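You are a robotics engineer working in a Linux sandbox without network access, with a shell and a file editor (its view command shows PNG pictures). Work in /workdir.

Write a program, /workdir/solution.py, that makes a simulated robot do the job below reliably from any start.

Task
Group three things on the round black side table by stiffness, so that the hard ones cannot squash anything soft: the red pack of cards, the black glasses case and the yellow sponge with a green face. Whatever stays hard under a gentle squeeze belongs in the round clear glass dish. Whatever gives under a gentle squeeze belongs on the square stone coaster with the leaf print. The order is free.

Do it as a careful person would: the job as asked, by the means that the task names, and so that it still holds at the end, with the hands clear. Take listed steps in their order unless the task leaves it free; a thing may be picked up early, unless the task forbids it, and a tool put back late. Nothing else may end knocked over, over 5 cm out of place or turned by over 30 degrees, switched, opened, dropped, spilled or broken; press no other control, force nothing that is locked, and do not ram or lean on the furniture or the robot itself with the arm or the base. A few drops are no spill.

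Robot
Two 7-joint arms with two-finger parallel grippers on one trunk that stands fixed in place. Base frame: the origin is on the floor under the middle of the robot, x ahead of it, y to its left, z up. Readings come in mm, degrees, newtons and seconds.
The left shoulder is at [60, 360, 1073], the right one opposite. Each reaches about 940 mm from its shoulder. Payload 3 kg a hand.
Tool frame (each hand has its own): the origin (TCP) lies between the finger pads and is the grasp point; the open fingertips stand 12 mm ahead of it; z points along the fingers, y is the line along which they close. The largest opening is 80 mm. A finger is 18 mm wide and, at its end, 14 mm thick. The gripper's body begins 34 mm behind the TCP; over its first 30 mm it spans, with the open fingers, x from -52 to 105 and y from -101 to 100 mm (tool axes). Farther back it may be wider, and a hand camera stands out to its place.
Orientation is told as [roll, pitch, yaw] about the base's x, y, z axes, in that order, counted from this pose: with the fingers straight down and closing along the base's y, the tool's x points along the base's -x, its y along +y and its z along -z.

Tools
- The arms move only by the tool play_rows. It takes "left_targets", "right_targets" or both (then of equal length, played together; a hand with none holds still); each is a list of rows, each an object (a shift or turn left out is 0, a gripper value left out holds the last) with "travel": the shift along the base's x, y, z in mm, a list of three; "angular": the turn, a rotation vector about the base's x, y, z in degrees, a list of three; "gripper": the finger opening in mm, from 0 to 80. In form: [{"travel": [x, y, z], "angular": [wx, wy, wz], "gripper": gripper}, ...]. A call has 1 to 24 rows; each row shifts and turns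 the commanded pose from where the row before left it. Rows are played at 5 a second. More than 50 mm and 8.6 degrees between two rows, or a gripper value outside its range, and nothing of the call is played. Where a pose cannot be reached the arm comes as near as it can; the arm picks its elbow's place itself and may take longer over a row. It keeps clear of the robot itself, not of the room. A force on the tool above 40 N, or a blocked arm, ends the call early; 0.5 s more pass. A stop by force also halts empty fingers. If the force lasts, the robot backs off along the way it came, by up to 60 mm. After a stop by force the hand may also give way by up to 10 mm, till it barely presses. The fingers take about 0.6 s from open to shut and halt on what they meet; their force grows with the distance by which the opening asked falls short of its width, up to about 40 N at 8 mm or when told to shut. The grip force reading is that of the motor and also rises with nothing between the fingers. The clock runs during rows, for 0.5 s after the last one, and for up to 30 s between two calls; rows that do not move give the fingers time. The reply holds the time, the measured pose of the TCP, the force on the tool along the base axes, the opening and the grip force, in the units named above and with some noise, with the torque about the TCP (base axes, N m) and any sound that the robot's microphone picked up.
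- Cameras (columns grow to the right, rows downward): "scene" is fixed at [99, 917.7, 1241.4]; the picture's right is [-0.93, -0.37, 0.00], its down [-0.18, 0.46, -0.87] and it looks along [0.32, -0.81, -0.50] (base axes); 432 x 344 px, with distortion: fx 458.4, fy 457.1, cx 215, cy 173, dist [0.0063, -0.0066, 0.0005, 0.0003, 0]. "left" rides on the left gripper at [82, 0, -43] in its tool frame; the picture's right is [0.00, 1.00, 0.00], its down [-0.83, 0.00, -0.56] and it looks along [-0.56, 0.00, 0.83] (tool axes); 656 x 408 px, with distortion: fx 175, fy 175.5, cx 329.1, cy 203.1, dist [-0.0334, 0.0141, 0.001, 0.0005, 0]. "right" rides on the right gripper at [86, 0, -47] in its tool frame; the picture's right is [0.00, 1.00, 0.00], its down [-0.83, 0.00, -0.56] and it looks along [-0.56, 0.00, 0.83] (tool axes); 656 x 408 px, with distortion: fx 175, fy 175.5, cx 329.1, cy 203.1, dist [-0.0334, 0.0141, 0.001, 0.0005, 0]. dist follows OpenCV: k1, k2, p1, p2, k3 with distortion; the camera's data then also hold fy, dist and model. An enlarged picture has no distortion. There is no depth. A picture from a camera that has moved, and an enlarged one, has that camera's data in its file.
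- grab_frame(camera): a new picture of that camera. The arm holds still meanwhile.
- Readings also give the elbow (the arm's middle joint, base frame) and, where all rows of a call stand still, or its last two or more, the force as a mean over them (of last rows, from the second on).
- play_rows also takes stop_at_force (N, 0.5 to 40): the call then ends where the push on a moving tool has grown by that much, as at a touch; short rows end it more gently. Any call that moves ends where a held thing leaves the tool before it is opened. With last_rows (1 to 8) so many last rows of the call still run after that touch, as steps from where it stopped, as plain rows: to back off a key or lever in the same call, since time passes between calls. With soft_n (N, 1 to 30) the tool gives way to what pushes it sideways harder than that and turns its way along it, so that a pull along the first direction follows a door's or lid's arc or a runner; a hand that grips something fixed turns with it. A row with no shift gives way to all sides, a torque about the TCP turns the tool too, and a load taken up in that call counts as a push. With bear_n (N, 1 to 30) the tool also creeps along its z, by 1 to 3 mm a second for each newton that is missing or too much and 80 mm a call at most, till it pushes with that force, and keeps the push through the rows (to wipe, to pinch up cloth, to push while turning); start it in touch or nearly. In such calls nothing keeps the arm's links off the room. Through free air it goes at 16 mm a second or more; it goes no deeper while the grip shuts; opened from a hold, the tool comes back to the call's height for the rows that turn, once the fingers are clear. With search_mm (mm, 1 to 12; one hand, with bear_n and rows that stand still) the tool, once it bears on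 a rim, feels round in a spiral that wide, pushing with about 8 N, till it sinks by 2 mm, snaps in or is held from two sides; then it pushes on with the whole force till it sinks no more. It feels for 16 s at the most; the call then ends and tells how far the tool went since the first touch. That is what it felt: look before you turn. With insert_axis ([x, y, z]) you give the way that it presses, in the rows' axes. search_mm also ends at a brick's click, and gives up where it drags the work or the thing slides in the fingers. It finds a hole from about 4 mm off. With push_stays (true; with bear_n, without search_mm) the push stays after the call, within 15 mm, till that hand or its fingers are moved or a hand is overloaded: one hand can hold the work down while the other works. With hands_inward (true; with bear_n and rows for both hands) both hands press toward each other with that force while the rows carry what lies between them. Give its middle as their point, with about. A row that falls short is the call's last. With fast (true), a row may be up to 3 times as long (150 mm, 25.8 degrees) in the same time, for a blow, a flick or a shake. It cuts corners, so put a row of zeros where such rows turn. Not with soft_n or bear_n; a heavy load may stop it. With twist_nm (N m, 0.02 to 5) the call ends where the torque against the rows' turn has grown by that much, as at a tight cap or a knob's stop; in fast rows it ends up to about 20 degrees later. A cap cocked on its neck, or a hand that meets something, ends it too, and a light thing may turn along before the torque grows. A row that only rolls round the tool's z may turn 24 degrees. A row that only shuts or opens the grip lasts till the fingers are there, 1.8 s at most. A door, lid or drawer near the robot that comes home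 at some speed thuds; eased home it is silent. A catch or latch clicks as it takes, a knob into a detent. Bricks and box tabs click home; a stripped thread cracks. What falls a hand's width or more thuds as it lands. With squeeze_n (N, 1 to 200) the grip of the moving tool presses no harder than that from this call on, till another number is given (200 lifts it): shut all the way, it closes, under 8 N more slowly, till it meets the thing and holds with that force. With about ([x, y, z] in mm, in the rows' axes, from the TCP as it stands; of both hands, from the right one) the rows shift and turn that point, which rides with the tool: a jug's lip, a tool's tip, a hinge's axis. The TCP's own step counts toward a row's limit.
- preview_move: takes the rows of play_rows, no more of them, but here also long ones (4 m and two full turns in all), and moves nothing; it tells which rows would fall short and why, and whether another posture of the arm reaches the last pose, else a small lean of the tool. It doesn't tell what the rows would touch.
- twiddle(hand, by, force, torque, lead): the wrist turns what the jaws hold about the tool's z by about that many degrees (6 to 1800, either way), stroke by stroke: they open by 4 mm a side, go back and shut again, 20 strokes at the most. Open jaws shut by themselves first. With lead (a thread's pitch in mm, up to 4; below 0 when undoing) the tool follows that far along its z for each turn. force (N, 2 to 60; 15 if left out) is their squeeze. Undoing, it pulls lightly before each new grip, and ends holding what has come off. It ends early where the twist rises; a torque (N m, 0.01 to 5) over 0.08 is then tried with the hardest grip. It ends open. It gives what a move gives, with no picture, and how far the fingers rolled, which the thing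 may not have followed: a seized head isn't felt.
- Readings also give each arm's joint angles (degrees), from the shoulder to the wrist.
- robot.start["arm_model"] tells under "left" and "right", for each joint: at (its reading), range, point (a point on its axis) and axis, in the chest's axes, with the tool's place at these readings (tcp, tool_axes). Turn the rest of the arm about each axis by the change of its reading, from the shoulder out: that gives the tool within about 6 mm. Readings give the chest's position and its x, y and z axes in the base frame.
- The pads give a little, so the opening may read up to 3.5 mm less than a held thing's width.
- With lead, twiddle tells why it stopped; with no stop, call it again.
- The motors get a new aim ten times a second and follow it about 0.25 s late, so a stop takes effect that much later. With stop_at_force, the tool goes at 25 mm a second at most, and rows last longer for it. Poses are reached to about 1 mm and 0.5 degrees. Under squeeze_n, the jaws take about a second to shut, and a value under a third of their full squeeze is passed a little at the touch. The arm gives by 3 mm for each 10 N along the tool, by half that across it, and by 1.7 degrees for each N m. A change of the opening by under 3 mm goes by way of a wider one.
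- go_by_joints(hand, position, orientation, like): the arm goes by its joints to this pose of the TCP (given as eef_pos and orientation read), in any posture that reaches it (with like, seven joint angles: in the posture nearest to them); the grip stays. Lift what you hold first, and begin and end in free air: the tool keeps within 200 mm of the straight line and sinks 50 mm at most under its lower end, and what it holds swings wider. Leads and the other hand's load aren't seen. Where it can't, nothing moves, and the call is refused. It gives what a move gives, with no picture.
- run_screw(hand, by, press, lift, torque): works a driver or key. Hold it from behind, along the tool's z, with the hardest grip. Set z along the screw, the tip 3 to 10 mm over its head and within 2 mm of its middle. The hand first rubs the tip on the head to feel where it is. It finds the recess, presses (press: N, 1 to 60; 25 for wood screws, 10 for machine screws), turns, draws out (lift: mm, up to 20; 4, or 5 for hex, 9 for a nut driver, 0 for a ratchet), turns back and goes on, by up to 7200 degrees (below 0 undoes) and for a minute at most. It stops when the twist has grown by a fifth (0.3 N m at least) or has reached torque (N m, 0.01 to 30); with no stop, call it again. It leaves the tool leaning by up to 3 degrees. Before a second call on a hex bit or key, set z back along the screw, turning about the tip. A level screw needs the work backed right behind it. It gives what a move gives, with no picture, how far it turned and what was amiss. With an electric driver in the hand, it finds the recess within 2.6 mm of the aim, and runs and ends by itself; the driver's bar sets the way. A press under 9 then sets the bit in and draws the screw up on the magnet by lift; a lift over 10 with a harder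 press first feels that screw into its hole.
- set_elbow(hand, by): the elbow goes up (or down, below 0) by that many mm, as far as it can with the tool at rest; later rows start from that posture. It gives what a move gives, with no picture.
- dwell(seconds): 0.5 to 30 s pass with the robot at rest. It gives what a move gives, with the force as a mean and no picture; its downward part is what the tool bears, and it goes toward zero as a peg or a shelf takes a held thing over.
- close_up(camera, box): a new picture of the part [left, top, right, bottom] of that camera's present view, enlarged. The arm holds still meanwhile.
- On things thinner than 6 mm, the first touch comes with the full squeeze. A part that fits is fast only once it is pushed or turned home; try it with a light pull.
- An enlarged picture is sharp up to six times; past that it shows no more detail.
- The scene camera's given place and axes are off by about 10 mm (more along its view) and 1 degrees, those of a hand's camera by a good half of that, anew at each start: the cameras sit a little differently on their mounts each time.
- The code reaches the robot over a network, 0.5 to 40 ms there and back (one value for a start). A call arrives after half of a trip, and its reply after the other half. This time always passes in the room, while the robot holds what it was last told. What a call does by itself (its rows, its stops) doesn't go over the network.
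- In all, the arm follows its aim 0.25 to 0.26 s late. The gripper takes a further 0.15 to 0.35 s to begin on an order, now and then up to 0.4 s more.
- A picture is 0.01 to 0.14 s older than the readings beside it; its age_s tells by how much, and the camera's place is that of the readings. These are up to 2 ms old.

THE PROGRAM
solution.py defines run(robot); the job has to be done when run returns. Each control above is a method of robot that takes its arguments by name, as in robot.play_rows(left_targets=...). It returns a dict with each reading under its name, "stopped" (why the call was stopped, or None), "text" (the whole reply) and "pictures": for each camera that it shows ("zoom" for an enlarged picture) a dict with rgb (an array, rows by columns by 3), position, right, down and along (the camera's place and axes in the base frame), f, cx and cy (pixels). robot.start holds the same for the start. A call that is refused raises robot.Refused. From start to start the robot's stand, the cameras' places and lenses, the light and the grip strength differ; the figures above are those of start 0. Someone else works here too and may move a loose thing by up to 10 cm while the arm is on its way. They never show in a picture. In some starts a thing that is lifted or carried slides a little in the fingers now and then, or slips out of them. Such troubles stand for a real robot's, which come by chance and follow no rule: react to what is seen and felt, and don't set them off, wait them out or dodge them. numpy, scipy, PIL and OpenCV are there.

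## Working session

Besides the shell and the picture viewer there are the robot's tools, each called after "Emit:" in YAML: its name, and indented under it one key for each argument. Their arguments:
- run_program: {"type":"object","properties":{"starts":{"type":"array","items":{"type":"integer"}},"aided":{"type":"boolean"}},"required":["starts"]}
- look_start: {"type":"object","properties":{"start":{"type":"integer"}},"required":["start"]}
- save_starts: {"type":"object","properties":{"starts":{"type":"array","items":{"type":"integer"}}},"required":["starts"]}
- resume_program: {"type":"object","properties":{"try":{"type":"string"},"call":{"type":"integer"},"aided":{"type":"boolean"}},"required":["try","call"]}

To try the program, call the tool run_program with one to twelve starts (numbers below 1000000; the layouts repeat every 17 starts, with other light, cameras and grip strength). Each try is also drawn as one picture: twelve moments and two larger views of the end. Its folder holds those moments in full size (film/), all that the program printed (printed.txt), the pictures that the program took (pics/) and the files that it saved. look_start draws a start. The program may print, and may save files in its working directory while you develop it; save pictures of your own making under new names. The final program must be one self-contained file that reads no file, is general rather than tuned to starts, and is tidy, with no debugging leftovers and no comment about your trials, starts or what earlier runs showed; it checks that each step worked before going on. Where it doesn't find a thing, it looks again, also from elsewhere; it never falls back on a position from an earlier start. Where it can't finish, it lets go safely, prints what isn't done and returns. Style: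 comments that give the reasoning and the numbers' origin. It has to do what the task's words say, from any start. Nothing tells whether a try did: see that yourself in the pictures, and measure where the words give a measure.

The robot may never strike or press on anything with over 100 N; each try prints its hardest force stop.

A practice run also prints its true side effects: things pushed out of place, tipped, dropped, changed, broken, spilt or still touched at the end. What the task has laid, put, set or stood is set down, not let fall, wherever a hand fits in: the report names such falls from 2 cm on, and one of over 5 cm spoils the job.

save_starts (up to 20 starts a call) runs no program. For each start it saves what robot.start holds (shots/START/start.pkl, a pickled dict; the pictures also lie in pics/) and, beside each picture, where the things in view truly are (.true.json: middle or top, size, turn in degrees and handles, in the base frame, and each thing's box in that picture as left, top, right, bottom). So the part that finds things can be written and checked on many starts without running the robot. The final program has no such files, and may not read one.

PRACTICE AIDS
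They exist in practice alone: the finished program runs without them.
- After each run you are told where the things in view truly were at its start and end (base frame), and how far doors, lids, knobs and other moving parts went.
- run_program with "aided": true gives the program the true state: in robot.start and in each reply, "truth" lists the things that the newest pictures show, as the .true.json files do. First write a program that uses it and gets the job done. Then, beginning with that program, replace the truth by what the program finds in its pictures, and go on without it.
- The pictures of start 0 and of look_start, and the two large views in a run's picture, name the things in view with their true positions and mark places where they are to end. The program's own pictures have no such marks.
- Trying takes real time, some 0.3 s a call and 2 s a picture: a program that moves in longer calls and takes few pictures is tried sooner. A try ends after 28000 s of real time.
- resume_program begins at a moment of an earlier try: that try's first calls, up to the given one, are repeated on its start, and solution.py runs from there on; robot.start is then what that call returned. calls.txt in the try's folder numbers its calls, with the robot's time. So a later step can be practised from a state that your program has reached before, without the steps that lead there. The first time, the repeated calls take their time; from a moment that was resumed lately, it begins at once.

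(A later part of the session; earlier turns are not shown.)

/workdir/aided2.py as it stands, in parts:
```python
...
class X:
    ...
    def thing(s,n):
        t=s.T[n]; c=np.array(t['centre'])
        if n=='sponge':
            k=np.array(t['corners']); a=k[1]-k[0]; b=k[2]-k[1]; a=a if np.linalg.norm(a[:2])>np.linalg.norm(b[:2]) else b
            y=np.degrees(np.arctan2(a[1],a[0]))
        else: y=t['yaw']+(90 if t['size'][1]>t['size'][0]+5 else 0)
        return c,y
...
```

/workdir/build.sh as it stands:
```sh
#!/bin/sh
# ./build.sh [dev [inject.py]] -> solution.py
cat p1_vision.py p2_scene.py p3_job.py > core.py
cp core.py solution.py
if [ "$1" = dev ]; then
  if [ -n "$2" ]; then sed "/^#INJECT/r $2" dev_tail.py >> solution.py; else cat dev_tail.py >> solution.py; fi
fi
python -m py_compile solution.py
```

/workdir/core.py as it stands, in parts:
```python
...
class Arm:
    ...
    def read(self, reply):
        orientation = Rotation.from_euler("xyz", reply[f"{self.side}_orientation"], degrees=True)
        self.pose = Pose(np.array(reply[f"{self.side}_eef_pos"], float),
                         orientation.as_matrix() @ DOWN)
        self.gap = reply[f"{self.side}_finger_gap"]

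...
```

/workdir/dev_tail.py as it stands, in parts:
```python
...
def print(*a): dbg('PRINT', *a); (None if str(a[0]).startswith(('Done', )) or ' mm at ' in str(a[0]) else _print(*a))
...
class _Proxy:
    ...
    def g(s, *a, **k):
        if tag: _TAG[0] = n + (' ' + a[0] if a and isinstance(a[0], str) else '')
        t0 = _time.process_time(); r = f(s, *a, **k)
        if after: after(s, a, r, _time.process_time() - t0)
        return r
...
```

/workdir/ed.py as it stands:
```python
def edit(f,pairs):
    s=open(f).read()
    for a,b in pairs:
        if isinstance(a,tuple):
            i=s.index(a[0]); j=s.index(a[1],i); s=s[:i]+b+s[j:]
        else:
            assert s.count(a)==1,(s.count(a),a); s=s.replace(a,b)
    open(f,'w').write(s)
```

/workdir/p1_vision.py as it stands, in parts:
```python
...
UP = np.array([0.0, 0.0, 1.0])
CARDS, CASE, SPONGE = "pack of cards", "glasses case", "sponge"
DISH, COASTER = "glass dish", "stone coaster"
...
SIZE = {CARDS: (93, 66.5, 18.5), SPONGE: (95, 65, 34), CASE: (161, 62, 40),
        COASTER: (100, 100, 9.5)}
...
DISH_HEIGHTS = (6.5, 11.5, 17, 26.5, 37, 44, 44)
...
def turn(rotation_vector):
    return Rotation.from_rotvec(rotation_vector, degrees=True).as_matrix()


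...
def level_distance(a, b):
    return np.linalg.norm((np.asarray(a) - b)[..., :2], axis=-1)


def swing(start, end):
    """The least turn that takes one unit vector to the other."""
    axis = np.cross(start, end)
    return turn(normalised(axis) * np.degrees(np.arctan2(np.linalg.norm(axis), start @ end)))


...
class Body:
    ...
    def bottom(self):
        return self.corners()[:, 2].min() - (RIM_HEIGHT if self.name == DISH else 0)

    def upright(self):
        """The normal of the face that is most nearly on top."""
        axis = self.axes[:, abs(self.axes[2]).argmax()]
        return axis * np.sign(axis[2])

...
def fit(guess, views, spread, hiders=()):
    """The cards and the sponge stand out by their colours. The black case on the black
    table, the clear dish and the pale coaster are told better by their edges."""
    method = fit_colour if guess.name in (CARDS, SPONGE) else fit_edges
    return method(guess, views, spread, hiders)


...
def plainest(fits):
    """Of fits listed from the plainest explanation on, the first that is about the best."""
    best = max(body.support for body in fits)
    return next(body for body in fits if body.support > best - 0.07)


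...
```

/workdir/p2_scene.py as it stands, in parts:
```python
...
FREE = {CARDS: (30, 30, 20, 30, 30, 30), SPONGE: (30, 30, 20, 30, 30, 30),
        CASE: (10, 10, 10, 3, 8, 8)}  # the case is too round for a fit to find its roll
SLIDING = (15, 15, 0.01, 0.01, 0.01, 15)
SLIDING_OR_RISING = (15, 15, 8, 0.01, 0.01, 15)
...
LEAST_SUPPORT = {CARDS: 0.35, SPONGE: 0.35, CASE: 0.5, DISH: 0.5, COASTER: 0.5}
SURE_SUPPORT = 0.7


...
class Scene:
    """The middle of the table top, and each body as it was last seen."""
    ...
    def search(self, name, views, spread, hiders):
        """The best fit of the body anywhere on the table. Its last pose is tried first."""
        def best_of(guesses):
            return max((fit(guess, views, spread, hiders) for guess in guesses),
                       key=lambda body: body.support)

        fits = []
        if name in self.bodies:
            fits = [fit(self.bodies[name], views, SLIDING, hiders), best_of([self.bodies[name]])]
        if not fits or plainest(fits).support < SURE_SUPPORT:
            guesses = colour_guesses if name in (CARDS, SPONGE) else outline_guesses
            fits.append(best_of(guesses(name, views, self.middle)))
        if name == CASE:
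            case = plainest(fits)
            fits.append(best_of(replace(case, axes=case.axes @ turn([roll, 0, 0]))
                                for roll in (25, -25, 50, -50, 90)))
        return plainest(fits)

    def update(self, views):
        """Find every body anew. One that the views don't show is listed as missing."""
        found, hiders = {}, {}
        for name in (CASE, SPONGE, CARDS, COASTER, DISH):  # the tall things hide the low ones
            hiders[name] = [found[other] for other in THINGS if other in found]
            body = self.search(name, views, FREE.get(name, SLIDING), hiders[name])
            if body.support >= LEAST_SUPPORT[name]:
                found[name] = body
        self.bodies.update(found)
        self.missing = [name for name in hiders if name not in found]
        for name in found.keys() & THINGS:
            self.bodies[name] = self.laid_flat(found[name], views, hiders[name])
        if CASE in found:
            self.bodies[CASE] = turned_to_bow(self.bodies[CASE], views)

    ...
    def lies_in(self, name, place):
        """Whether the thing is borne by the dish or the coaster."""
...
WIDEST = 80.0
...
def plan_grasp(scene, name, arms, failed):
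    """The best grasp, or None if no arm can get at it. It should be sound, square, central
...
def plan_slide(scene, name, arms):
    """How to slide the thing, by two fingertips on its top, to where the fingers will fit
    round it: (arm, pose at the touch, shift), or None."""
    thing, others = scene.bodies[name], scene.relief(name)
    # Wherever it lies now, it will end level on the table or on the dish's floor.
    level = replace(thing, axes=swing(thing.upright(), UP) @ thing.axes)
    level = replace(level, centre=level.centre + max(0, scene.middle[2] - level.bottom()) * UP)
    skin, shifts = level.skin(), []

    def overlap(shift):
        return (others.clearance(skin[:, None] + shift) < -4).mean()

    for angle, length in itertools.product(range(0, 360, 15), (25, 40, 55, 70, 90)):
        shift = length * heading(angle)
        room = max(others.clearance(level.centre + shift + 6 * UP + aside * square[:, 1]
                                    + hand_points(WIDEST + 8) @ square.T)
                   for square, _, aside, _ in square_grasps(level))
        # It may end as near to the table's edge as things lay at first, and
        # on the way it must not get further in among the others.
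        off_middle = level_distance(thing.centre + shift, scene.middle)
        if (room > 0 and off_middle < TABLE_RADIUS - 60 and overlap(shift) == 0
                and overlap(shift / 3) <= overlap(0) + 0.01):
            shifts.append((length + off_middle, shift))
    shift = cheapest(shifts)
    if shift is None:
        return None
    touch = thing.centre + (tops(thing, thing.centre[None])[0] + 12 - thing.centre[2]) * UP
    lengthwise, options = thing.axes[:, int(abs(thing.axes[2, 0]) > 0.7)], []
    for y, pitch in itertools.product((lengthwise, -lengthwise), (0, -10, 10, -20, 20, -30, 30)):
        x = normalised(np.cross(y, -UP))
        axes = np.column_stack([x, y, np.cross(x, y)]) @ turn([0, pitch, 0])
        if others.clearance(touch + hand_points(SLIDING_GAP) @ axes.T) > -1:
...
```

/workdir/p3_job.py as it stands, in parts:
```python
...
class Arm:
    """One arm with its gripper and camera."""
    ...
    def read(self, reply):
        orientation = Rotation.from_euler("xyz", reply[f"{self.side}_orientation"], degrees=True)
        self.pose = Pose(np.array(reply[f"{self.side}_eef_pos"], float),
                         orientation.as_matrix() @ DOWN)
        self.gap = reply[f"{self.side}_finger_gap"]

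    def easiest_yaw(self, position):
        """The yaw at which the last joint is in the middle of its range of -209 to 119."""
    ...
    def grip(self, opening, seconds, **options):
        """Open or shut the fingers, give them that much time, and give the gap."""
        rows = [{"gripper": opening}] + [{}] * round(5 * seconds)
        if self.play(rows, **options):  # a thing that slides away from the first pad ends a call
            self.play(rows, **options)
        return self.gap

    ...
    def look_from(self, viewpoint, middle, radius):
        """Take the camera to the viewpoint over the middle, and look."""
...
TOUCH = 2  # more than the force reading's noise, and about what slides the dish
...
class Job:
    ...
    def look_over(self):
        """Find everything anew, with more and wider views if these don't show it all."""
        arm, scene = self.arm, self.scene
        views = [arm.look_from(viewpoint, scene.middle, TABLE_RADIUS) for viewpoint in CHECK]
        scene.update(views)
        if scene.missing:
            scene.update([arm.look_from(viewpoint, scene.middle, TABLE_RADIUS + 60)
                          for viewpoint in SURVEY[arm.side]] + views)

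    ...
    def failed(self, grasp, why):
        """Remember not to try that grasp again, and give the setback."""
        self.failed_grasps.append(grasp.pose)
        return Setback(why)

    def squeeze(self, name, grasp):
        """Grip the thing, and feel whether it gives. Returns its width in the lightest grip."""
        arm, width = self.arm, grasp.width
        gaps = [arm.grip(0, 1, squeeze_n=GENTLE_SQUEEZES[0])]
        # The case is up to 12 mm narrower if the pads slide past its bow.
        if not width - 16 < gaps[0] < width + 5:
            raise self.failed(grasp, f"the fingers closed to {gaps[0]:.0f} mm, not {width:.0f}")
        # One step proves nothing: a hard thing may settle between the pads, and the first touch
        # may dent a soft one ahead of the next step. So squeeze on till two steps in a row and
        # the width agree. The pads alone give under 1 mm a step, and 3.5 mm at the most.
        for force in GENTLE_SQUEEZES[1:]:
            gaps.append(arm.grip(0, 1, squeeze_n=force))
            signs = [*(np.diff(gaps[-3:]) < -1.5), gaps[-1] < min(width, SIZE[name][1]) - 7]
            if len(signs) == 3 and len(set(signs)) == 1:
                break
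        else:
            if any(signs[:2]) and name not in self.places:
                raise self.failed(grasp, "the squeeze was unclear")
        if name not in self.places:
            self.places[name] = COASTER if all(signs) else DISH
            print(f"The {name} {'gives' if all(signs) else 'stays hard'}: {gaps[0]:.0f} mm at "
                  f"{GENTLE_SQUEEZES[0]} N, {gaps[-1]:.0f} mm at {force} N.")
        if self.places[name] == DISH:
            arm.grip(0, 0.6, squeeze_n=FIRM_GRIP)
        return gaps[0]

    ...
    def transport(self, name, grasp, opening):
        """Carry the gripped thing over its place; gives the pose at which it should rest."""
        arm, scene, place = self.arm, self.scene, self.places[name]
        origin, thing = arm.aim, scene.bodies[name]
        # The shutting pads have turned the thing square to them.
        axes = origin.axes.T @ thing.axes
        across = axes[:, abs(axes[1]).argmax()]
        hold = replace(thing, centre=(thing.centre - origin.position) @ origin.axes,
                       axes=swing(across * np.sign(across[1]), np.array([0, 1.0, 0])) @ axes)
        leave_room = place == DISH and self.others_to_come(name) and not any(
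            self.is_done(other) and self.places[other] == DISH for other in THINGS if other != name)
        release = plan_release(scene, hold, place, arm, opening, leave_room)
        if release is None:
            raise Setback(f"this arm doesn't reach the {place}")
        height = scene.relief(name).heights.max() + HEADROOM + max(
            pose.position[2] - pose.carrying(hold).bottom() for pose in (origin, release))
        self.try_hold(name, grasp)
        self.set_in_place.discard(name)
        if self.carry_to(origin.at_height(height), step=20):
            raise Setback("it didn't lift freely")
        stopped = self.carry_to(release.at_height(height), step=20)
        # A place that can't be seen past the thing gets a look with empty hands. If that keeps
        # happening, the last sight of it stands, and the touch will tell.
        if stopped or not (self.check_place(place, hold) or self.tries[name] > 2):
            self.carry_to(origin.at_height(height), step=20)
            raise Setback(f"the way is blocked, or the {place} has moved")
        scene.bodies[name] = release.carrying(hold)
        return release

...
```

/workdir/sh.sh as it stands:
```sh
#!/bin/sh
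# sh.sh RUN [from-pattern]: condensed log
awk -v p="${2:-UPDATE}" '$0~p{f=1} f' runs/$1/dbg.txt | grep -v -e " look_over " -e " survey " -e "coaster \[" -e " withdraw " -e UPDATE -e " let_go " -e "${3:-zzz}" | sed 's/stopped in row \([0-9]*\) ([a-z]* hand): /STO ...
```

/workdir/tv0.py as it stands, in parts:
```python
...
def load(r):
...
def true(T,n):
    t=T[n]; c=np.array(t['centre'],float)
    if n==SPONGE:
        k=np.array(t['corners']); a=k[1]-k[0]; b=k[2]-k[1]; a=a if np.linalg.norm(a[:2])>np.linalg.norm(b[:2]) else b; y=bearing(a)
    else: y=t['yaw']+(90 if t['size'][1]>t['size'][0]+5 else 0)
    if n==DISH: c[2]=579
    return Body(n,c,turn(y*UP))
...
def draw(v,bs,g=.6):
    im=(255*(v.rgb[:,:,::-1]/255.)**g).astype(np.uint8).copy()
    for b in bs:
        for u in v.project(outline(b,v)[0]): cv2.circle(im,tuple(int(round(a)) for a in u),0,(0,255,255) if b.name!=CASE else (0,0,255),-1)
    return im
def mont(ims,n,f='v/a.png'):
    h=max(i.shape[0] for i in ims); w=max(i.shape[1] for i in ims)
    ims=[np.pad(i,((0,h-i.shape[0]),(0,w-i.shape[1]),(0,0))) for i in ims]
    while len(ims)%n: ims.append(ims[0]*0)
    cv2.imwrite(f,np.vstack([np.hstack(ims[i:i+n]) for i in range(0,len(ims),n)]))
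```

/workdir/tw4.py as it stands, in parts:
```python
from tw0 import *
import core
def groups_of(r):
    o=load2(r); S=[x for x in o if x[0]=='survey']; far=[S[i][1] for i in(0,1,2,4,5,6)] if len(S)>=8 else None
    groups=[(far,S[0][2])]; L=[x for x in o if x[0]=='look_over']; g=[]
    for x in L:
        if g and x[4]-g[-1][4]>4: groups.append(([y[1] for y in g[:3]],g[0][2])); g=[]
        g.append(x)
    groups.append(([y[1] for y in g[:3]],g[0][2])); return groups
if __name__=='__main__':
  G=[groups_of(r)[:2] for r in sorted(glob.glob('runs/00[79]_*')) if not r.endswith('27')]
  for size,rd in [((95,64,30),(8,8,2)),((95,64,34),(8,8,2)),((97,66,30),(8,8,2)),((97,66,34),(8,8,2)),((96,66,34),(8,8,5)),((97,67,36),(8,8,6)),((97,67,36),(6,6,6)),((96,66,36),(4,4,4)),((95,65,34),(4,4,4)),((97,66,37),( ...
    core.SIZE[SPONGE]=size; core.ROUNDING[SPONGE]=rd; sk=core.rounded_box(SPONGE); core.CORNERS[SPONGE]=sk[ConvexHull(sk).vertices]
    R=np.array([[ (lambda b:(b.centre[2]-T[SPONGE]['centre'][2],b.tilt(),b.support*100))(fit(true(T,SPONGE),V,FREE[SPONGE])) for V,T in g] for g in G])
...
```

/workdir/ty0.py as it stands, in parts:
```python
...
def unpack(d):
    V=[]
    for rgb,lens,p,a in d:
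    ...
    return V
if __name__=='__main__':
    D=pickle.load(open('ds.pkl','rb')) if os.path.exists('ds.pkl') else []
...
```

```bash
cd /workdir && python - <<'E'
import glob,re,numpy as np,collections
S=collections.defaultdict(list)
for f in glob.glob('runs/01[067]_*/dbg.txt'):
    for l in open(f):
        m=re.match(r'(    |GRASP.*?    |PLACE.*?    )(pack of cards|glasses case|sponge|glass dish|stone coaster) \[.*sup ([\d.]+)  ERR \[(.*?)\]',l)
        if m:
            e=np.array(m[4].split(),float); S[m[1][:5].strip(),m[2],bool(np.linalg.norm(e[:2])<8)].append(float(m[3]))
for k in sorted(S): print(k,len(S[k]),np.percentile(S[k],[0,2,10,50,90,100]).round(2))
E
./sh.sh 017_start45 "INJECT drop" "sponge \[" | head -150
```

```text
('', 'glass dish', False) 1 [0.53 0.53 0.53 0.53 0.53 0.53]
('', 'glass dish', True) 245 [0.79 0.8  0.82 0.87 0.91 0.94]
('', 'glasses case', False) 40 [0.5  0.5  0.5  0.55 0.7  0.9 ]
('', 'glasses case', True) 206 [0.59 0.65 0.78 0.88 0.92 0.97]
('', 'pack of cards', True) 246 [0.44 0.57 0.61 0.84 0.93 0.97]
('', 'sponge', False) 1 [0.35 0.35 0.35 0.35 0.35 0.35]
('', 'sponge', True) 245 [0.58 0.68 0.76 0.84 0.9  0.94]
('', 'stone coaster', True) 246 [0.61 0.7  0.77 0.94 1.01 1.14]
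('GRASP', 'glasses case', False) 2 [0.63 0.64 0.66 0.76 0.86 0.88]
('GRASP', 'glasses case', True) 46 [0.6  0.64 0.79 0.96 1.   1.02]
('GRASP', 'pack of cards', True) 52 [0.77 0.83 0.9  0.96 0.98 0.99]
('GRASP', 'sponge', False) 1 [0.43 0.43 0.43 0.43 0.43 0.43]
('GRASP', 'sponge', True) 44 [0.54 0.69 0.79 0.88 0.93 0.94]
('PLACE', 'glass dish', False) 1 [0.88 0.88 0.88 0.88 0.88 0.88]
('PLACE', 'glass dish', True) 57 [0.79 0.82 0.83 0.88 0.91 0.93]
('PLACE', 'stone coaster', False) 2 [0.8  0.8  0.81 0.84 0.86 0.87]
('PLACE', 'stone coaster', True) 33 [0.84 0.88 0.93 0.99 1.   1.  ]
INJECT drop at 0.39
 63 transport cards r [568.1 26.7 622.7] [ 6. -1. 39.] gap 79.5 F [0.4, 0.0, -0.5] 
 64 transport cards r [568.4 26.9 652.8] [ 6. -1. 39.] gap 79.5 F [-0.4, 0.0, -0.3] 
 65 transport cards r [568.4 26.9 652.9] [ 6. -1. 39.] gap 0.2 F [0.3, 0.2, -1.9] 25 
PRINT The cards needs another try: test drop.
 cards [578.6 22.7 567.2] yaw 42 tilt 41 sup 0.74 ERR [ 0.6 -0.3 1.2] true yaw -47.0 tilt 50
 case [683.2 66.5 555.7] yaw 75 tilt 0 sup 0.89 ERR [ 1.2 -0.5 0.7] true yaw -105.0 tilt 1
 glass dish [509.2 128.8 579.7] yaw 0 tilt 0 sup 0.93 ERR [ 1.2 -0.2 0.7] true yaw -160.0 tilt 0
PRINT The cards lies too tight to grip: sliding it clear.
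 78 slide_clear cards r [ 427.1 -363.4 850.2] [ 1. -0. 0.] gap 79.9 F [0.8, 0.3, 0.5] 
 79 slide_clear cards l [578. 20.3 698.7] [ -1. 0. -48.] gap 79.6 F [-0.5, 0.4, 0.1] 
 80 slide_clear cards l [578.9 20.4 698.8] [ -1. 0. -48.] gap 29.9 F [-0.2, -0.8, 0.9] 
 81 slide_clear cards l [579.5 22.6 628.3] [ -1. 0. -48.] gap 29.9 F [0.3, -0.4, 0.9] 
 82 slide_clear cards l [580.6 23.1 602.3] [ -1. 0. -48.] gap 29.9 F [-0.2, -1.3, 1.2] STOP the force on the tool changed by as much as
 83 slide_clear cards l [592.8 43.9 600.8] [ -1. -0. -48.] gap 29.9 F [0.3, -2.2, 3.4] 
 84 slide_clear cards l [592.9 45.5 655. ] [ -1. -0. -48.] gap 29.7 F [-1.1, 0.3, 0.1] 
 85 slide_clear cards l [592.9 45.6 655. ] [ -1. -0. -48.] gap 80.1 F [-0.4, 0.4, 0.5] 
 cards [574.4 30.7 567.2] yaw 42 tilt 41 sup 0.72 ERR [0.4 0.7 1.2] true yaw -47.0 tilt 50
 case [682.3 67.1 555.7] yaw 74 tilt 0 sup 0.88 ERR [0.3 0.1 0.7] true yaw -105.0 tilt 1
 glass dish [504.2 136.6 579.7] yaw -2 tilt 0 sup 0.87 ERR [0.2 0.6 0.7] true yaw -160.0 tilt 0
PRINT The cards lies too tight to grip: sliding it clear.
 92 slide_clear cards l [573.4 31.2 698.3] [ -0. -0. -48.] gap 80.1 F [-0.8, 0.3, -0.1] 
 93 slide_clear cards l [573.5 31.2 698.3] [ -0. -0. -48.] gap 29.6 F [-0.4, -0.1, -0.2] 
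 94 slide_clear cards l [575. 30.5 628.3] [ -0. -0. -48.] gap 29.6 F [0.2, 0.7, 0.3] 
 95 slide_clear cards l [575. 30.2 602.8] [ -0. -0. -48.] gap 29.6 F [0.2, -0.8, 0.8] STOP the force on the tool changed by as much as 
 96 slide_clear cards l [588.1 52.2 601.5] [ -1. 0. -48.] gap 29.7 F [0.7, -1.8, 5.6] 
 97 slide_clear cards l [587. 53.5 655.6] [ -1. 0. -48.] gap 29.5 F [-0.8, -0.2, -0.3] 
 98 slide_clear cards l [587.6 53.4 655.5] [ -1. 0. -48.] gap 80.0 F [-0.4, -0.8, 0.6] 
 cards [572.3 38.9 565.9] yaw 43 tilt 45 sup 0.78 ERR [ 0.3 0.9 -0.1] true yaw -46.0 tilt 48
 case [682.2 67. 555.7] yaw 74 tilt 0 sup 0.85 ERR [ 0.2 -0. 0.7] true yaw -105.0 tilt 1
 glass dish [499.2 143.4 579.7] yaw -7 tilt 0 sup 0.86 ERR [0.2 0.4 0.7] true yaw -160.0 tilt 0
 105 approach cards l [430. 361.7 848.2] [-0. -0. 0.] gap 80.0 F [0.2, -0.1, -0.3] 
 106 approach cards r [538.2 -96.3 740.4] [-16. -17. 160.] gap 79.9 F [0.4, -0.2, 0.2] 
 107 approach cards r [583.5 7.9 695.7] [ -30. 7. -143.] gap 79.9 F [0.7, 0.0, -1.5] 
 108 approach cards r [584.6 6.3 627.1] [ -30. 7. -143.] gap 79.9 F [0.4, 0.0, -0.8] 
 110 approach cards r [584.6 8.2 625.8] [ -30. 7. -142.] gap 79.9 F [-0.3, -0.2, 0.4] 
 111 approach cards r [572.9 36. 575.7] [ -30. 7. -142.] gap 79.9 F [0.5, -0.1, -0.2] 
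GRASP [572.3 35.9 576.4] True cards [572.2 38.2 565.9] yaw 44 tilt 45 sup 0.96 ERR [ 0.2 0.2 -0.1] true yaw -46.0 tilt 48
 112 squeeze cards r [574.2 36. 577.3] [ -31. 7. -142.] gap 64.8 F [-1.1, 0.6, 4.2] 2 
 113 squeeze cards r [574. 36.1 577.6] [ -31. 8. -142.] gap 64.2 F [1.0, 0.3, 5.0] 5 
 114 squeeze cards r [573.7 36.7 577.9] [ -30. 7. -142.] gap 62.6 F [-0.1, -0.6, 6.9] 8 
 115 squeeze cards r [573.8 36.5 580.1] [ -31. 7. -142.] gap 58.3 F [-0.4, 1.5, 10.1] 11 
 116 squeeze cards r [575.3 36.4 584.7] [ -31. 7. -142.] gap 49.5 F [-5.6, -4.1, 20.2] 25 
 117 transport cards r [575.9 35.3 594.1] [ -30. 7. -142.] gap 35.2 F [-0.1, -3.9, 12.4] 
PRINT The cards needs another try: the grip didn't hold.
 cards [583.7 31.2 547.7] yaw 42 tilt 2 sup 0.88 ERR [0.7 0.2 3.7] true yaw 132.0 tilt 180
 case [683.4 66.3 555.7] yaw 74 tilt 0 sup 0.91 ERR [ 1.4 -0.7 0.7] true yaw -105.0 tilt 1
 glass dish [500.3 142.4 579.7] yaw -8 tilt 0 sup 0.90 ERR [ 1.3 -0.6 0.7] true yaw -160.0 tilt 0
 132 approach case r [ 428.6 -361.2 847.4] [ 1. -0. 2.] gap 80.0 F [0.5, 1.0, -0.3] 
 133 approach case l [678.8 68.6 680.4] [ 0. 0. -106.] gap 80.0 F [-0.8, 0.8, 0.1] 
 134 approach case l [678.2 67.9 610.4] [ 0. 0. -106.] gap 80.0 F [-0.5, -0.6, 0.0] 
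 136 approach case l [675.9 69.2 609. ] [ 0. -0. -105.] gap 80.0 F [0.3, -0.3, 0.1] 
 137 approach case l [675.2 68.6 556.8] [ 0. 0. -105.] gap 80.0 F [0.4, 0.1, 0.4] 
GRASP [675.5 68.6 556.7] True case [681.5 66.9 555.7] yaw 75 tilt 0 sup 0.96 ERR [-0.5 -0.1 0.7] true yaw -105.0 tilt 1
 138 squeeze case l [675.3 68.5 556.8] [ 0. 0. -105.] gap 72.2 F [1.1, 0.5, 0.6] 2 
 139 squeeze case l [675.3 68.5 556.8] [ 0. 0. -105.] gap 72.2 F [1.0, 1.4, 1.5] 5 
 140 squeeze case l [675.3 68.5 556.8] [ 0. 0. -105.] gap 71.8 F [0.3, 0.0, 1.0] 8 
PRINT The case stays hard: 72 mm at 2 N, 72 mm at 8 N.
 141 squeeze case l [675.3 68.5 556.7] [ 0. 0. -105.] gap 69.3 F [-0.3, 0.0, -0.8] 25 
 142 transport case l [674.1 68.1 567.9] [ 0. 0. -105.] gap 69.3 F [-0.5, -0.1, -0.3] 
 143 transport case l [674.6 69.6 618.4] [ 0. 0. -105.] gap 69.3 F [0.6, -0.2, -0.8] 
 144 transport case l [532.6 142.4 618.3] [ 16. -0. -90.] gap 69.3 F [-0.5, 0.0, -0.6] 
PLACE True glass dish [500.3 142.4 579.7] yaw -8 tilt 0 sup 0.90 ERR [ 1.3 -0.6 0.7] true yaw -160.0 tilt 0
 146 set_down l [530.1 142.9 575.5] [ 16. -0. -90.] gap 69.3 F [0.0, -0.5, -0.8] STOP the force on the tool changed by as much as was a
TOUCH early 0.5 planned [529.8 142.4 575. ]
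 cards [584.4 31.1 545. ] yaw 42 tilt 0 sup 0.74 ERR [1.4 0.1 1. ] true yaw 132.0 tilt 180
 case [524.9 144. 565.2] yaw -93 tilt 23 sup 0.84 ERR [-0.1 1. -0.8] true yaw -92.0 tilt 31
 glass dish [499.4 143.5 579.7] yaw -12 tilt 0 sup 0.83 ERR [0.4 0.5 0.7] true yaw -160.0 tilt 0
PRINT The cards lies too tight to grip: sliding it clear.
 158 slide_clear cards l [583.9 30.2 692.3] [ 0. 0. -48.] gap 79.9 F [-0.1, 0.1, 0.2] 
 159 slide_clear cards l [584. 30.3 692.4] [ 0. 0. -48.] gap 30.2 F [-0.3, -0.8, 0.1] 
 160 slide_clear cards l [583.3 30.2 619.4] [ 0. -0. -48.] gap 30.2 F [-0.2, 0.4, -0.4] 
 161 slide_clear cards l [584.5 30.6 566.3] [ 0. -0. -48.] gap 30.2 F [0.1, 0.3, -0.1] STOP the force on the tool changed by as much as
 162 slide_clear cards l [590.2 29.9 566.2] [ 0. -0. -48.] gap 30.2 F [0.5, -0.1, 0.7] STOP the force on the tool passed its limit at 4
 163 slide_clear cards l [589.1 28.2 651.1] [ 0. -0. -48.] gap 30.2 F [0.4, -0.4, -0.3] 
 164 slide_clear cards l [589.5 28.2 651.2] [ 0. -0. -48.] gap 79.7 F [-0.3, 0.0, 0.6] 
 cards [585.5 30.4 549. ] yaw 42 tilt 3 sup 0.84 ERR [0.5 0.4 5. ] true yaw 132.0 tilt 180
 case [525. 144.1 565.2] yaw -93 tilt 23 sup 0.82 ERR [-0. 1.1 -0.8] true yaw -92.0 tilt 31
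 glass dish [499.8 143.2 579.7] yaw -13 tilt 0 sup 0.93 ERR [0.8 0.2 0.7] true yaw -160.0 tilt 0
PRINT The cards lies too tight to grip: sliding it clear.
 171 slide_clear cards l [585.8 31.1 690. ] [ -1. 0. -48.] gap 79.7 F [0.3, 0.9, -0.8] 
 172 slide_clear cards l [585.8 31.1 690. ] [ -1. 0. -48.] gap 29.8 F [0.6, -0.4, 0.3] 
 173 slide_clear cards l [584.9 29.2 619.9] [ -1. 0. -48.] gap 29.8 F [-0.2, -0.2, -0.2] 
 174 slide_clear cards l [586.2 30.5 566.6] [ -1. -0. -48.] gap 29.8 F [-0.1, 0.1, 0.8] STOP the force on the tool changed by as much a
 175 slide_clear cards l [623.5 20.3 566.5] [ -1. -0. -48.] gap 29.6 F [-1.8, -1.0, 4.3] 
 176 slide_clear cards l [623.8 20.5 649.2] [ -1. -0. -48.] gap 29.6 F [0.1, 0.8, 0.2] 
 177 slide_clear cards l [623.7 20.5 649.1] [ -1. -0. -48.] gap 79.5 F [0.4, 0.8, 0.2] 
 cards [616.9 20.4 545. ] yaw 42 tilt 0 sup 0.72 ERR [-0.1 0.4 1. ] true yaw 132.0 tilt 180
 case [524.8 144. 565.2] yaw -93 tilt 23 sup 0.81 ERR [-0.2 1. -0.8] true yaw -92.0 tilt 31
 glass dish [499.6 143.5 579.7] yaw -12 tilt 0 sup 0.87 ERR [0.6 0.5 0.7] true yaw -160.0 tilt 0
 184 approach cards l [620.6 17.8 695.9] [ -2. -0. -124.] gap 79.5 F [-0.3, -0.1, -0.2] 
 185 approach cards l [621.5 17.6 690.9] [ 0. -0. -138.] gap 79.5 F [0.5, -0.5, -0.2] 
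 186 approach cards l [620.3 17. 620.7] [ -0. 0. -138.] gap 79.5 F [0.6, 1.1, 0.1] 
 188 approach cards l [618.5 18.5 620.8] [ -0. 0. -138.] gap 79.5 F [0.2, -0.3, 0.4] 
 189 approach cards l [618.4 18.5 550.9] [ -0. 0. -138.] gap 79.5 F [0.7, -0.1, 0.2] 
GRASP [618.5 18.6 551. ] True cards [616. 21.4 545. ] yaw 42 tilt 0 sup 0.95 ERR [-1. 1.4 1. ] true yaw 132.0 tilt 180
 190 squeeze cards l [618.7 18.9 551.1] [ 0. -0. -138.] gap 66.1 F [-0.2, 1.1, 0.1] 2 
 191 squeeze cards l [618.7 18.9 551.1] [ 0. -0. -138.] gap 66.1 F [0.3, 0.4, -0.1] 5 
 192 squeeze cards l [618.7 18.9 551.1] [ 0. -0. -138.] gap 66.0 F [-0.6, 0.3, 0.1] 8 
 193 squeeze cards l [618.7 18.9 551.1] [ 0. -0. -138.] gap 65.6 F [0.2, 0.7, -0.7] 25 
 194 transport cards l [618.4 18.8 563.1] [ 0. -0. -138.] gap 65.6 F [-0.5, -0.9, -0.8] 
 195 transport cards l [619.3 19.1 633.3] [ -0. -0. -138.] gap 65.6 F [0.4, 0.6, -1.1] 
 196 transport cards l [504.9 112.3 633.6] [ 12. 2. -102.] gap 65.6 F [0.3, 0.5, -0.1] 
INJECT drop at 0.75
 197 transport cards l [504.9 112.3 633.5] [ 12. 2. -102.] gap 79.6 F [0.4, 0.0, -0.4] 
 198 transport cards l [503.4 112.1 663.2] [ 12. 2. -102.] gap 79.6 F [-0.4, 0.3, 0.0] 
 199 transport cards l [503.5 112.3 663.2] [ 12. 2. -102.] gap 0.0 F [0.1, 0.4, -0.7] 25 
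PRINT The cards needs another try: test drop.
 cards [471.3 140.9 568.6] yaw 93 tilt 32 sup 0.95 ERR [-0.7 0.9 -0.4] true yaw -176.0 tilt 148
 case [523.1 143.4 565.2] yaw 86 tilt 23 sup 0.73 ERR [ 0.1 0.4 -0.8] true yaw -93.0 tilt 30
 glass dish [499.4 143.3 579.7] yaw -13 tilt 0 sup 0.83 ERR [0.4 0.3 0.7] true yaw -160.0 tilt 0
INJECT shift glass dish [-74. 59.1 0. ]
 212 approach cards l [446.9 155.9 696.1] [ 22. -12. -92.] gap 80.0 F [0.5, 0.5, -0.5] 
 213 approach cards l [447.4 152.6 626.2] [ 22. -12. -92.] gap 80.0 F [-0.4, 0.2, 0.1] 
 215 approach cards l [447.6 153.7 626.4] [ 22. -12. -92.] gap 80.0 F [-0.6, -0.6, -0.9] 
 216 approach cards l [465.5 144. 585.3] [ 22. -12. -92.] gap 80.0 F [0.4, 0.6, 0.3] STOP the force on the tool changed by as much as w
 217 approach cards l [464.2 145.2 587.4] [ 22. -12. -92.] gap 80.0 F [0.0, 0.1, 0.4] 
GRASP [465.6 144.2 583.1] False cards [471.6 140.8 568.6] yaw 93 tilt 32 sup 0.95 ERR [-0.4 0.8 -0.4] true yaw -176.0 tilt 148
 218 squeeze cards l [464.2 144.9 588.1] [ 22. -12. -92.] gap 59.7 F [2.7, -1.3, 1.7] 2 
 219 squeeze cards l [464.8 145. 589.3] [ 22. -12. -92.] gap 51.9 F [4.3, 0.3, 4.4] 5 
 220 squeeze cards l [465. 145. 589.7] [ 22. -12. -92.] gap 50.6 F [3.9, -0.4, 6.7] 8 
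 221 squeeze cards l [465.9 145.2 591.1] [ 22. -12. -92.] gap 46.5 F [6.1, -0.6, 10.0] 11 
 222 squeeze cards l [466.8 145.1 592.3] [ 22. -12. -92.] gap 43.6 F [7.1, 0.0, 16.3] 14 
 223 squeeze cards l [467.3 145.3 594.7] [ 22. -12. -92.] gap 37.4 F [8.8, -1.2, 21.5] 25 
 224 transport cards l [465.4 145.5 601.7] [ 22. -12. -92.] gap 14.6 F [5.4, 1.2, 10.7] 
PRINT The cards needs another try: the grip didn't hold.
 cards [447. 138.2 568.6] yaw 92 tilt 32 sup 0.93 ERR [-1. 0.2 -0.4] true yaw -175.0 tilt 150
 case [507.5 139.7 560.8] yaw 89 tilt 43 sup 0.64 ERR [ 5.5 -2.3 -5.2] true yaw -93.0 tilt 34
 glass dish [477.1 143.2 579.7] yaw -1 tilt 0 sup 0.80 ERR [0.1 0.2 0.7] true yaw -159.0 tilt 0
 237 approach cards l [425.6 142.1 701.2] [ 22. -4. -88.] gap 79.8 F [0.4, -0.3, 1.1] 
 238 approach cards l [426.5 142.2 666.2] [ 22. -4. -88.] gap 79.8 F [0.2, -0.1, -0.8] 
PRINT The cards needs another try: the arm didn't get there.
 cards [447. 138.2 568.6] yaw 92 tilt 32 sup 0.93 ERR [-1. 0.2 -0.4] true yaw -175.0 tilt 150
 case [507.3 137.8 560.8] yaw -91 tilt 43 sup 0.63 ERR [ 5.3 -4.2 -5.2] true yaw -93.0 tilt 34
 glass dish [477.1 143.2 579.7] yaw -1 tilt 0 sup 0.81 ERR [0.1 0.2 0.7] true yaw -159.0 tilt 0
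 251 approach cards l [433.3 122. 699.3] [ 17. 6. -84.] gap 79.8 F [0.4, 0.2, -0.3] 
 252 approach cards l [432.4 121.5 626.3] [ 17. 5. -84.] gap 79.8 F [0.7, 0.3, 0.6] 
 254 approach cards l [433.2 121.1 629.2] [ 17. 5. -83.] gap 79.8 F [0.1, 0.0, 1.0] 
 255 approach cards l [447.1 127.3 585.2] [ 17. 5. -83.] gap 79.8 F [-0.2, -0.1, -0.6] 
GRASP [446.8 127. 585.6] False cards [447.2 138.6 568.6] yaw 93 tilt 32 sup 0.91 ERR [-0.8 0.6 -0.4] true yaw -175.0 tilt 150
 256 squeeze cards l [448.1 127. 587.2] [ 17. 6. -83.] gap 57.3 F [1.8, 0.8, 4.0] 2 
 257 squeeze cards l [448.3 127.2 587.7] [ 17. 5. -83.] gap 55.6 F [4.1, -1.3, 5.0] 5 
 258 squeeze cards l [448.3 127.1 587.9] [ 17. 6. -83.] gap 55.3 F [1.7, 1.4, 5.7] 8 
 259 squeeze cards l [449.1 127.2 588.8] [ 17. 5. -83.] gap 52.0 F [5.0, 2.3, 10.2] 11 
 260 squeeze cards l [449.3 127.2 589.7] [ 17. 5. -83.] gap 49.7 F [5.5, 0.1, 12.5] 14 
 261 squeeze cards l [450.9 127.3 592. ] [ 17. 5. -83.] gap 43.9 F [6.6, 2.4, 18.9] 25 
 262 transport cards l [448.7 126.7 601. ] [ 17. 5. -83.] gap 20.0 F [1.7, -0.1, 4.0] 
PRINT The cards needs another try: the grip didn't hold.
 cards [430.5 136.9 568.6] yaw 92 tilt 32 sup 0.89 ERR [-0.5 0.9 -0.4] true yaw -175.0 tilt 149
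 case [488.7 140.9 553.5] yaw 89 tilt 45 sup 0.65 ERR [ 4.7 1.9 -12.5] true yaw -94.0 tilt 33
```

```bash
cd /workdir && python - <<'E'
import pickle
st,log=pickle.load(open('runs/017_start45/log.pkl','rb'))
for i,(n,t,k,o) in enumerate(log):
    if o.get('stopped') and 'limit' in o['stopped']:
        print(i+1,t,{a:(b if not isinstance(b,list) else (len(b),b[0])) for a,b in k.items()}); print(o['stopped']); print({a:o[a] for a in o if a.startswith('left_')}); print(log[i-1][3]['left_joint angles'], log[i-1][3]['t'], o['t'])
for i in (237,):
    n,t,k,o=log[i]; print(o['text'][:700])
E
```

```text
162 slide_clear pack of cards {'left_targets': (12, {'travel': [3.5124575501420683, -0.9411601640091664, 0.0], 'angular': [0.0, 0.0, 0.0]}), 'bear_n': 4}
stopped in row 4 (left hand): the force on the tool passed its limit at 40 N (the readings are from after the stop); the commanded pose is now the measured one
{'left_eef_pos': [590.2, 29.9, 566.2], 'left_orientation': [0.0, -0.1, -48.1], 'left_contact_force': [0.5, -0.1, 0.7], 'left_torque': [-0.01, 0.0, -0.01], 'left_finger_gap': 30.2, 'left_grasp_force': 0.1, 'left_joint angles': [32.3, 69.9, -0.4, 89.7, 1.0, 20.4, -16.8], 'left_elbow': [338.2, 186.4, 1104.8]}
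[32.7, 69.3, -0.4, 91.2, 1.3, 19.4, -16.3] 312.3 313.5
263 let_go {'left_targets': (8, {})}
stopped in row 5 (left hand): the force on the tool passed its limit at 40 N (the readings are from after the stop); the commanded pose is now the measured one
{'left_eef_pos': [450.2, 126.5, 606.5], 'left_orientation': [17.2, 5.4, -83.2], 'left_contact_force': [0.0, -0.2, 0.6], 'left_mean force': [4.67, 1.16, 12.79], 'left_torque': [-0.02, 0.02, 0.0], 'left_finger_gap': 0.0, 'left_grasp_force': 0.0, 'left_joint angles': [66.7, 63.2, -34.7, 127.0, -51.6, -17.0, 17.6], 'left_elbow': [225.9, 88.3, 1157.6]}
[66.3, 63.9, -34.3, 126.4, -51.6, -17.1, 17.8] 506.7 508.1
t: 460.8
left_eef_pos: [426.5, 142.2, 666.2]
left_orientation: [21.6, -3.5, -88.2]
left_contact_force: [0.2, -0.1, -0.8]
left_torque: [-0.03, 0.03, 0.01]
left_finger_gap: 79.8
left_grasp_force: 0.0
left_joint angles: [57.8, 51.0, -20.3, 146.5, -3.2, -32.9, -37.5]
left_elbow: [241.3, 128.1, 1213.2]
left hand out of reach, approached as far as the arm can: row 2 (row 2: joint 6 at its end (1 is at the shoulder); short by 37.0 mm and 0.0 degrees)
right_eef_pos: [429.0, -361.4, 847.6]
right_orientation: [0.7, -0.4, 2.0]
right_contact_force: [-0.1, -0.1, -0.5]
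right_torque: [0.01, 0.01, 0.01]
right_finger_gap: 80.0
right_grasp_force: 0.0
right_joint angles: [25.2, -1.1, -25.7, 162.0, 0.7, 18.6, -
```

```bash
cd /workdir && python - <<'E'
import glob,re,numpy as np,collections
rows=[]
for f in sorted(glob.glob('runs/01[05-7]_*/dbg.txt')):
    L=open(f).read().split('\n'); cur=[]
    for i,l in enumerate(L):
        m=re.match(r'\s+\d+ squeeze (sponge|pack of cards|glasses case) .*gap ([\d.-]+) F \[(.*?)\] t [\d.]+ (\d+)',l)
        if m: cur.append((m[1],float(m[2]),np.linalg.norm(np.array(m[3].split(','),float)),int(m[4])))
        elif cur and not (l.startswith('PRINT') and ' mm at ' in l):
            nxt=next((x for x in L[i:i+14] if 'another try' in x or 'TOUCH' in x),'')
            rows.append((f[5:16],cur,nxt.split('try: ')[-1][:32])); cur=[]
print(len(rows))
for r,c,n in rows:
    if max(x[2] for x in c)>3.5 or (c[0][0]!='sponge' and c[0][1]-c[-1][1]>5) or 'hold' in n or 'unclear' in n:
        print(r,c[0][0][:6],' '.join(f'{g:.0f}/{F:.0f}' for _,g,F,_ in c),'|',n)
E
```

```text
151
010_start29 glasse 72/3 72/3 69/4 69/3 69/5 67/8 | it slipped out of the fingers.
015_start29 glasse 76/3 69/4 68/6 68/6 66/7 | the grip didn't hold.
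015_start29 glasse 58/4 58/4 58/3 57/3 | the grip didn't hold.
016_start29 glasse 72/1 72/1 66/0 63/1 63/1 62/2 61/1 | TOUCH early -2.2 planned [558.7 
016_start41 glasse 67/4 63/1 63/1 62/1 61/0 | it slipped out of the fingers.
016_start41 glasse 64/3 63/3 63/3 61/4 | TOUCH early 3.6 planned [542.5 1
016_start43 pack o 56/1 43/4 | the fingers closed to 43 mm, not
016_start43 pack o 67/1 67/1 66/1 66/1 | the grip didn't hold.
016_start45 glasse 72/1 72/0 72/1 69/1 | the grip didn't hold.
017_start45 pack o 65/4 64/5 63/7 58/10 50/21 | the grip didn't hold.
017_start45 pack o 60/3 52/6 51/8 46/12 44/18 37/23 | the grip didn't hold.
017_start45 pack o 57/4 56/7 55/6 52/12 50/14 44/20 | the grip didn't hold.
017_start50 glasse 65/3 63/4 63/4 62/4 61/4 | TOUCH early 6.1 planned [523.8 1
017_start54 pack o 68/3 68/3 68/3 68/4 | test drop.
```

```bash
cd /workdir && export OMP_NUM_THREADS=1 && grep -n "def outline_matches" p1_vision.py && python - <<'E'
from ed import edit
edit('p2_scene.py',[
('''        CASE: (10, 10, 10, 3, 8, 8)}  # the case is too round for a fit to find its roll
''','''        CASE: (10, 10, 10, 15, 8, 8)}
'''),
('''SURE_SUPPORT = 0.7
''','''SURE_SUPPORT = {CARDS: 0.7, SPONGE: 0.7, CASE: 0.8, DISH: 0.7, COASTER: 0.7}
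'''),
(('''        fits = []
        if name in self.bodies:''','''    def update(self'''),'''        plain, free = [], []
        if name in self.bodies:
            plain = [fit(self.bodies[name], views, SLIDING, hiders)]
            free = [best_of([self.bodies[name]])]
        if all(body.support < SURE_SUPPORT[name] for body in plain + free):
            guesses = colour_guesses if name in (CARDS, SPONGE) else outline_guesses
            free.append(best_of(guesses(name, views, self.middle)))
        if name == CASE:  # it is so round that a fit finds its roll only from nearby
            case = max(free, key=lambda body: body.support)
            free = [best_of(replace(case, axes=case.axes @ turn([roll, 0, 0]))
                            for roll in range(-60, 91, 30))]
        return plainest(plain + free)

'''),
('''    # Wherever it lies now, it will end level on the table or on the dish's floor.
    level = replace(thing, axes=swing(thing.upright(), UP) @ thing.axes)
    level = replace(level, centre=level.centre + max(0, scene.middle[2] - level.bottom()) * UP)
    skin, shifts = level.skin(), []
''','''    # However it lies now, it will end on its broad face, on the table or on the dish's floor.
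    broad_face = thing.axes[:, 2] * np.sign(thing.axes[2, 2])
    level = replace(thing, axes=swing(broad_face, UP) @ thing.axes)
    floor = scene.middle[2] + DISH_HEIGHTS[0] * scene.lies_in(name, DISH)
    drop = (floor - level.bottom()) * UP
    level = replace(level, centre=level.centre + drop)
    skin, shifts = level.skin(), []
'''),
('''            shifts.append((length + off_middle, shift))
''','''            shifts.append((length + off_middle, shift + drop))
'''),
])
edit('p3_job.py',[
('''        self.gap = reply[f"{self.side}_finger_gap"]
''','''        self.gap = reply[f"{self.side}_finger_gap"]
        self.force = np.linalg.norm(reply[f"{self.side}_contact_force"])
'''),
('''        if scene.missing:
            scene.update([arm.look_from(''','''        if scene.missing or scene.bodies[CASE].support < SURE_SUPPORT[CASE] - 0.1:
            scene.update([arm.look_from('''),
('''        # The case is up to 12 mm narrower if the pads slide past its bow.
        if not width - 16 < gaps[0] < width + 5:
''','''        # The round case may roll between the pads, and then has any width down to its height.
        least, most = (SIZE[CASE][2] - 5, WIDEST - 2) if name == CASE else (width - 14, width + 5)
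        if not least < gaps[0] < most:
'''),
('''            gaps.append(arm.grip(0, 1, squeeze_n=force))
''','''            gaps.append(arm.grip(0, 1, squeeze_n=force))
            if arm.force > 3 * TOUCH:  # pads on a slanted face drive the thing down and aside
                raise self.failed(grasp, "the grip wedges")
'''),
('''        across = axes[:, abs(axes[1]).argmax()]
        hold = replace(thing, centre=(thing.centre - origin.position) @ origin.axes,
                       axes=swing(across * np.sign(across[1]), np.array([0, 1.0, 0])) @ axes)
''','''        across = axes[:, abs(axes[1]).argmax()]
        if name == CASE:  # the gap tells which way it has rolled
            across = axes[:, 1 if arm.gap > np.mean(SIZE[CASE][1:]) else 2]
        hold = replace(thing, centre=(thing.centre - origin.position) @ origin.axes,
                       axes=swing(across, np.copysign([0, 1.0, 0], across[1])) @ axes)
'''),
])
E
./build.sh
cat > ty5.py <<'E'
from ty0 import *
import types
D=pickle.load(open('ds.pkl','rb'))
# replay: previous group -> this group, then plan
k=int(sys.argv[1]); sel=[j for j,d in enumerate(D) if d[1]>0 and (28<(d[3][CASE]['tilt'] or 0)<150 or 20<(d[3][CARDS]['tilt'] or 0)<160) and D[j-1][0]==d[0]]
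for j in sel[k::2]:
    r,i,d,T=D[j]; st,_=pickle.load(open(r+'/log.pkl','rb')); rb=types.SimpleNamespace(start=st); arms=[Arm(rb,'left'),Arm(rb,'right')]
    sc=Scene.__new__(Scene); T0=next(x[3] for x in D if x[0]==r); sc.middle=np.array(T0[DISH]['centre'],float)*[1,1,0]+[29,-58,535.5]; sc.bodies={n:true(T0,n) for n in (CASE,CARDS,SPONGE,DISH,COASTER)}; sc.missing=[]
    sc.update(unpack(d))
    for n in (CASE,CARDS):
        t=T[n]['tilt'] or 0
        if not 20<t<160: continue
        b=sc.bodies[n]; g=plan_grasp(sc,n,arms,[]); p=plan_slide(sc,n,arms)
        print(r[5:],i,n[:4],'tilt',t,'/ %.0f'%np.degrees(np.arccos(abs(b.axes[2,2]))),'err',b.centre-T[n]['centre'],'sup %.2f'%b.support,'dish %.0f'%level_distance(b.centre,sc.bodies[DISH].centre),g and (g.width,bool(g.sound)),p and p[2].round(),sc.missing or '',flush=True)
E
(python ty5.py 0 > v/o0.txt & python ty5.py 1 > v/o1.txt; wait); sort v/o0.txt v/o1.txt
```

```text
499:def outline_matches(name, views, middle, rises, yaws, roll=0):
009_start17 3 glas tilt 32 / 21 err [ 0.4  1.5 -0.7] sup 0.86 dish 25 (72.5, True) None 
009_start23 5 glas tilt 35 / 26 err [ 0.2 -0.2 -0.3] sup 0.91 dish 26 (72.5, True) None 
009_start25 4 glas tilt 36 / 38 err [-0.6 -1.7 -0.4] sup 0.90 dish 133 (72.5, True) [ -0. -70.  -6.] 
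009_start25 5 glas tilt 33 / 35 err [0.1 1.8 0.1] sup 0.91 dish 19 None None 
009_start27 2 pack tilt 25 / 25 err [-0.7  1.1  0.7] sup 0.89 dish 30 (66.5, True) None 
009_start27 3 pack tilt 24 / 25 err [-0.3  0.1  0.2] sup 0.89 dish 34 (66.5, False) None ['sponge']
009_start27 4 pack tilt 25 / 27 err [-0.6  0.4  0.8] sup 0.90 dish 34 (66.5, False) None ['sponge']
016_start40 6 glas tilt 36 / 38 err [ 0.8  1.1 -1.4] sup 0.96 dish 20 (72.5, True) None 
016_start43 15 glas tilt 30 / 26 err [-0.1 -0.8 -0.6] sup 0.79 dish 24 (72.5, True) None 
017_start40 5 glas tilt 48 / 38 err [ 1.4  1.  -1.3] sup 0.93 dish 17 (72.5, True) None 
017_start45 10 glas tilt 34 / 29 err [ 0.2  1.5 -2.3] sup 0.81 dish 25 None None 
017_start45 10 pack tilt 150 / 29 err [-0.3  0.2 -0.7] sup 0.96 dish 30 (66.5, False) None 
017_start45 12 glas tilt 33 / 25 err [-0.2  1.8 -1.6] sup 0.81 dish 24 None None 
017_start45 12 pack tilt 149 / 29 err [ 0.1  1.  -1. ] sup 0.93 dish 28 (66.5, False) None 
017_start45 2 pack tilt 50 / 49 err [ 0.6 -0.2  1.2] sup 0.74 dish 127 (18.5, False) [ 45. -78. -22.] 
017_start45 3 pack tilt 50 / 47 err [0.2 0.9 1.1] sup 0.75 dish 127 (66.5, True) [ 45. -78. -22.] 
017_start45 4 pack tilt 48 / 45 err [ 0.3  0.9 -0.1] sup 0.78 dish 127 (66.5, True) None 
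017_start45 6 glas tilt 31 / 25 err [-0.2  0.8 -0.8] sup 0.86 dish 25 (72.5, True) [-25.   0.  -3.] 
017_start45 8 glas tilt 31 / 26 err [-0.3  0.8 -0.6] sup 0.84 dish 25 (72.5, True) [-25.   0.  -3.] 
017_start45 9 glas tilt 30 / 38 err [ 2.   0.1 13.2] sup 0.62 dish 26 (72.5, False) None 
017_start45 9 pack tilt 148 / 32 err [-0.6  0.7 -0.3] sup 0.95 dish 28 None None 
017_start49 5 glas tilt 69 / 74 err [ 0.1  0.2 -0.8] sup 0.94 dish 35 (40, True) None 
017_start49 6 glas tilt 106 / 67 err [-0.4  0.4 -0.2] sup 0.97 dish 18 (40, True) None 
017_start49 8 glas tilt 87 / 90 err [ 0.5 -1.1  2.3] sup 0.78 dish 21 (40, True) None 
017_start49 9 glas tilt 88 / 90 err [-0.9  0.4 -0.1] sup 0.83 dish 21 (40, True) None 
017_start50 2 pack tilt 58 / 56 err [-0.8  0.5  1. ] sup 0.87 dish 145 (18.5, False) None 
017_start51 5 glas tilt 90 / 87 err [ 4.7 -1.6 -1.2] sup 0.73 dish 16 (40, True) None 
017_start51 6 glas tilt 113 / 59 err [ 0.4  0.7 -0.1] sup 0.88 dish 17 (40, True) None 
017_start52 3 glas tilt 46 / 37 err [-1.4  0.2 -0. ] sup 0.94 dish 20 (72.5, True) None 
017_start53 3 glas tilt 43 / 33 err [ 0.2  0.7 -0.4] sup 0.89 dish 20 (72.5, True) None 
017_start54 3 pack tilt 43 / 41 err [0.1 0.7 1.1] sup 0.78 dish 133 (66.5, True) [ 35. -61. -20.] 
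017_start55 3 glas tilt 83 / 84 err [ 1.4 -0.3 -0.2] sup 0.93 dish 153 (40, True) [ 10. -39. -10.] 
017_start56 5 glas tilt 40 / 30 err [ 1.7  1.7 -0.4] sup 0.88 dish 19 (72.5, True) None 
```

```bash
cd /workdir && export OMP_NUM_THREADS=1 && cat > ty6.py <<'E'
from ty0 import *
import types
D=pickle.load(open('ds.pkl','rb'))
def scene_of(run,i):
    r,i,d,T=next(x for x in D if x[0].endswith(run) and x[1]==i); st,_=pickle.load(open(r+'/log.pkl','rb')); rb=types.SimpleNamespace(start=st); arms=[Arm(rb,'left'),Arm(rb,'right')]
    sc=Scene.__new__(Scene); T0=next(x[3] for x in D if x[0]==r); sc.middle=np.array(T0[DISH]['centre'],float)*[1,1,0]+[29,-58,535.5]; sc.bodies={n:true(T0,n) for n in (CASE,CARDS,SPONGE,DISH,COASTER)}; sc.missing=[]
    V=unpack(d); sc.update(V); return sc,arms,V,T
if __name__=='__main__':
    ims=[]; S={}
    for a in sys.argv[1:]:
        r,i=a.split(':'); sc,arms,V,T=scene_of(r,int(i)); S[a]=(sc.middle,sc.bodies)
        for v in (V[0],V[2]):
            im=draw(v,[b for b in sc.bodies.values()]); im=cv2.resize(im,None,fx=520/im.shape[1],fy=520/im.shape[1],interpolation=cv2.INTER_AREA); cv2.putText(im,a,(3,14),0,.5,(0,255,255)); ims.append(im)
    mont(ims,2); pickle.dump(S,open('v/sc.pkl','wb'))
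E
python ty6.py 009_start25:5 017_start45:4 017_start50:2
```

```text
(no output)
```

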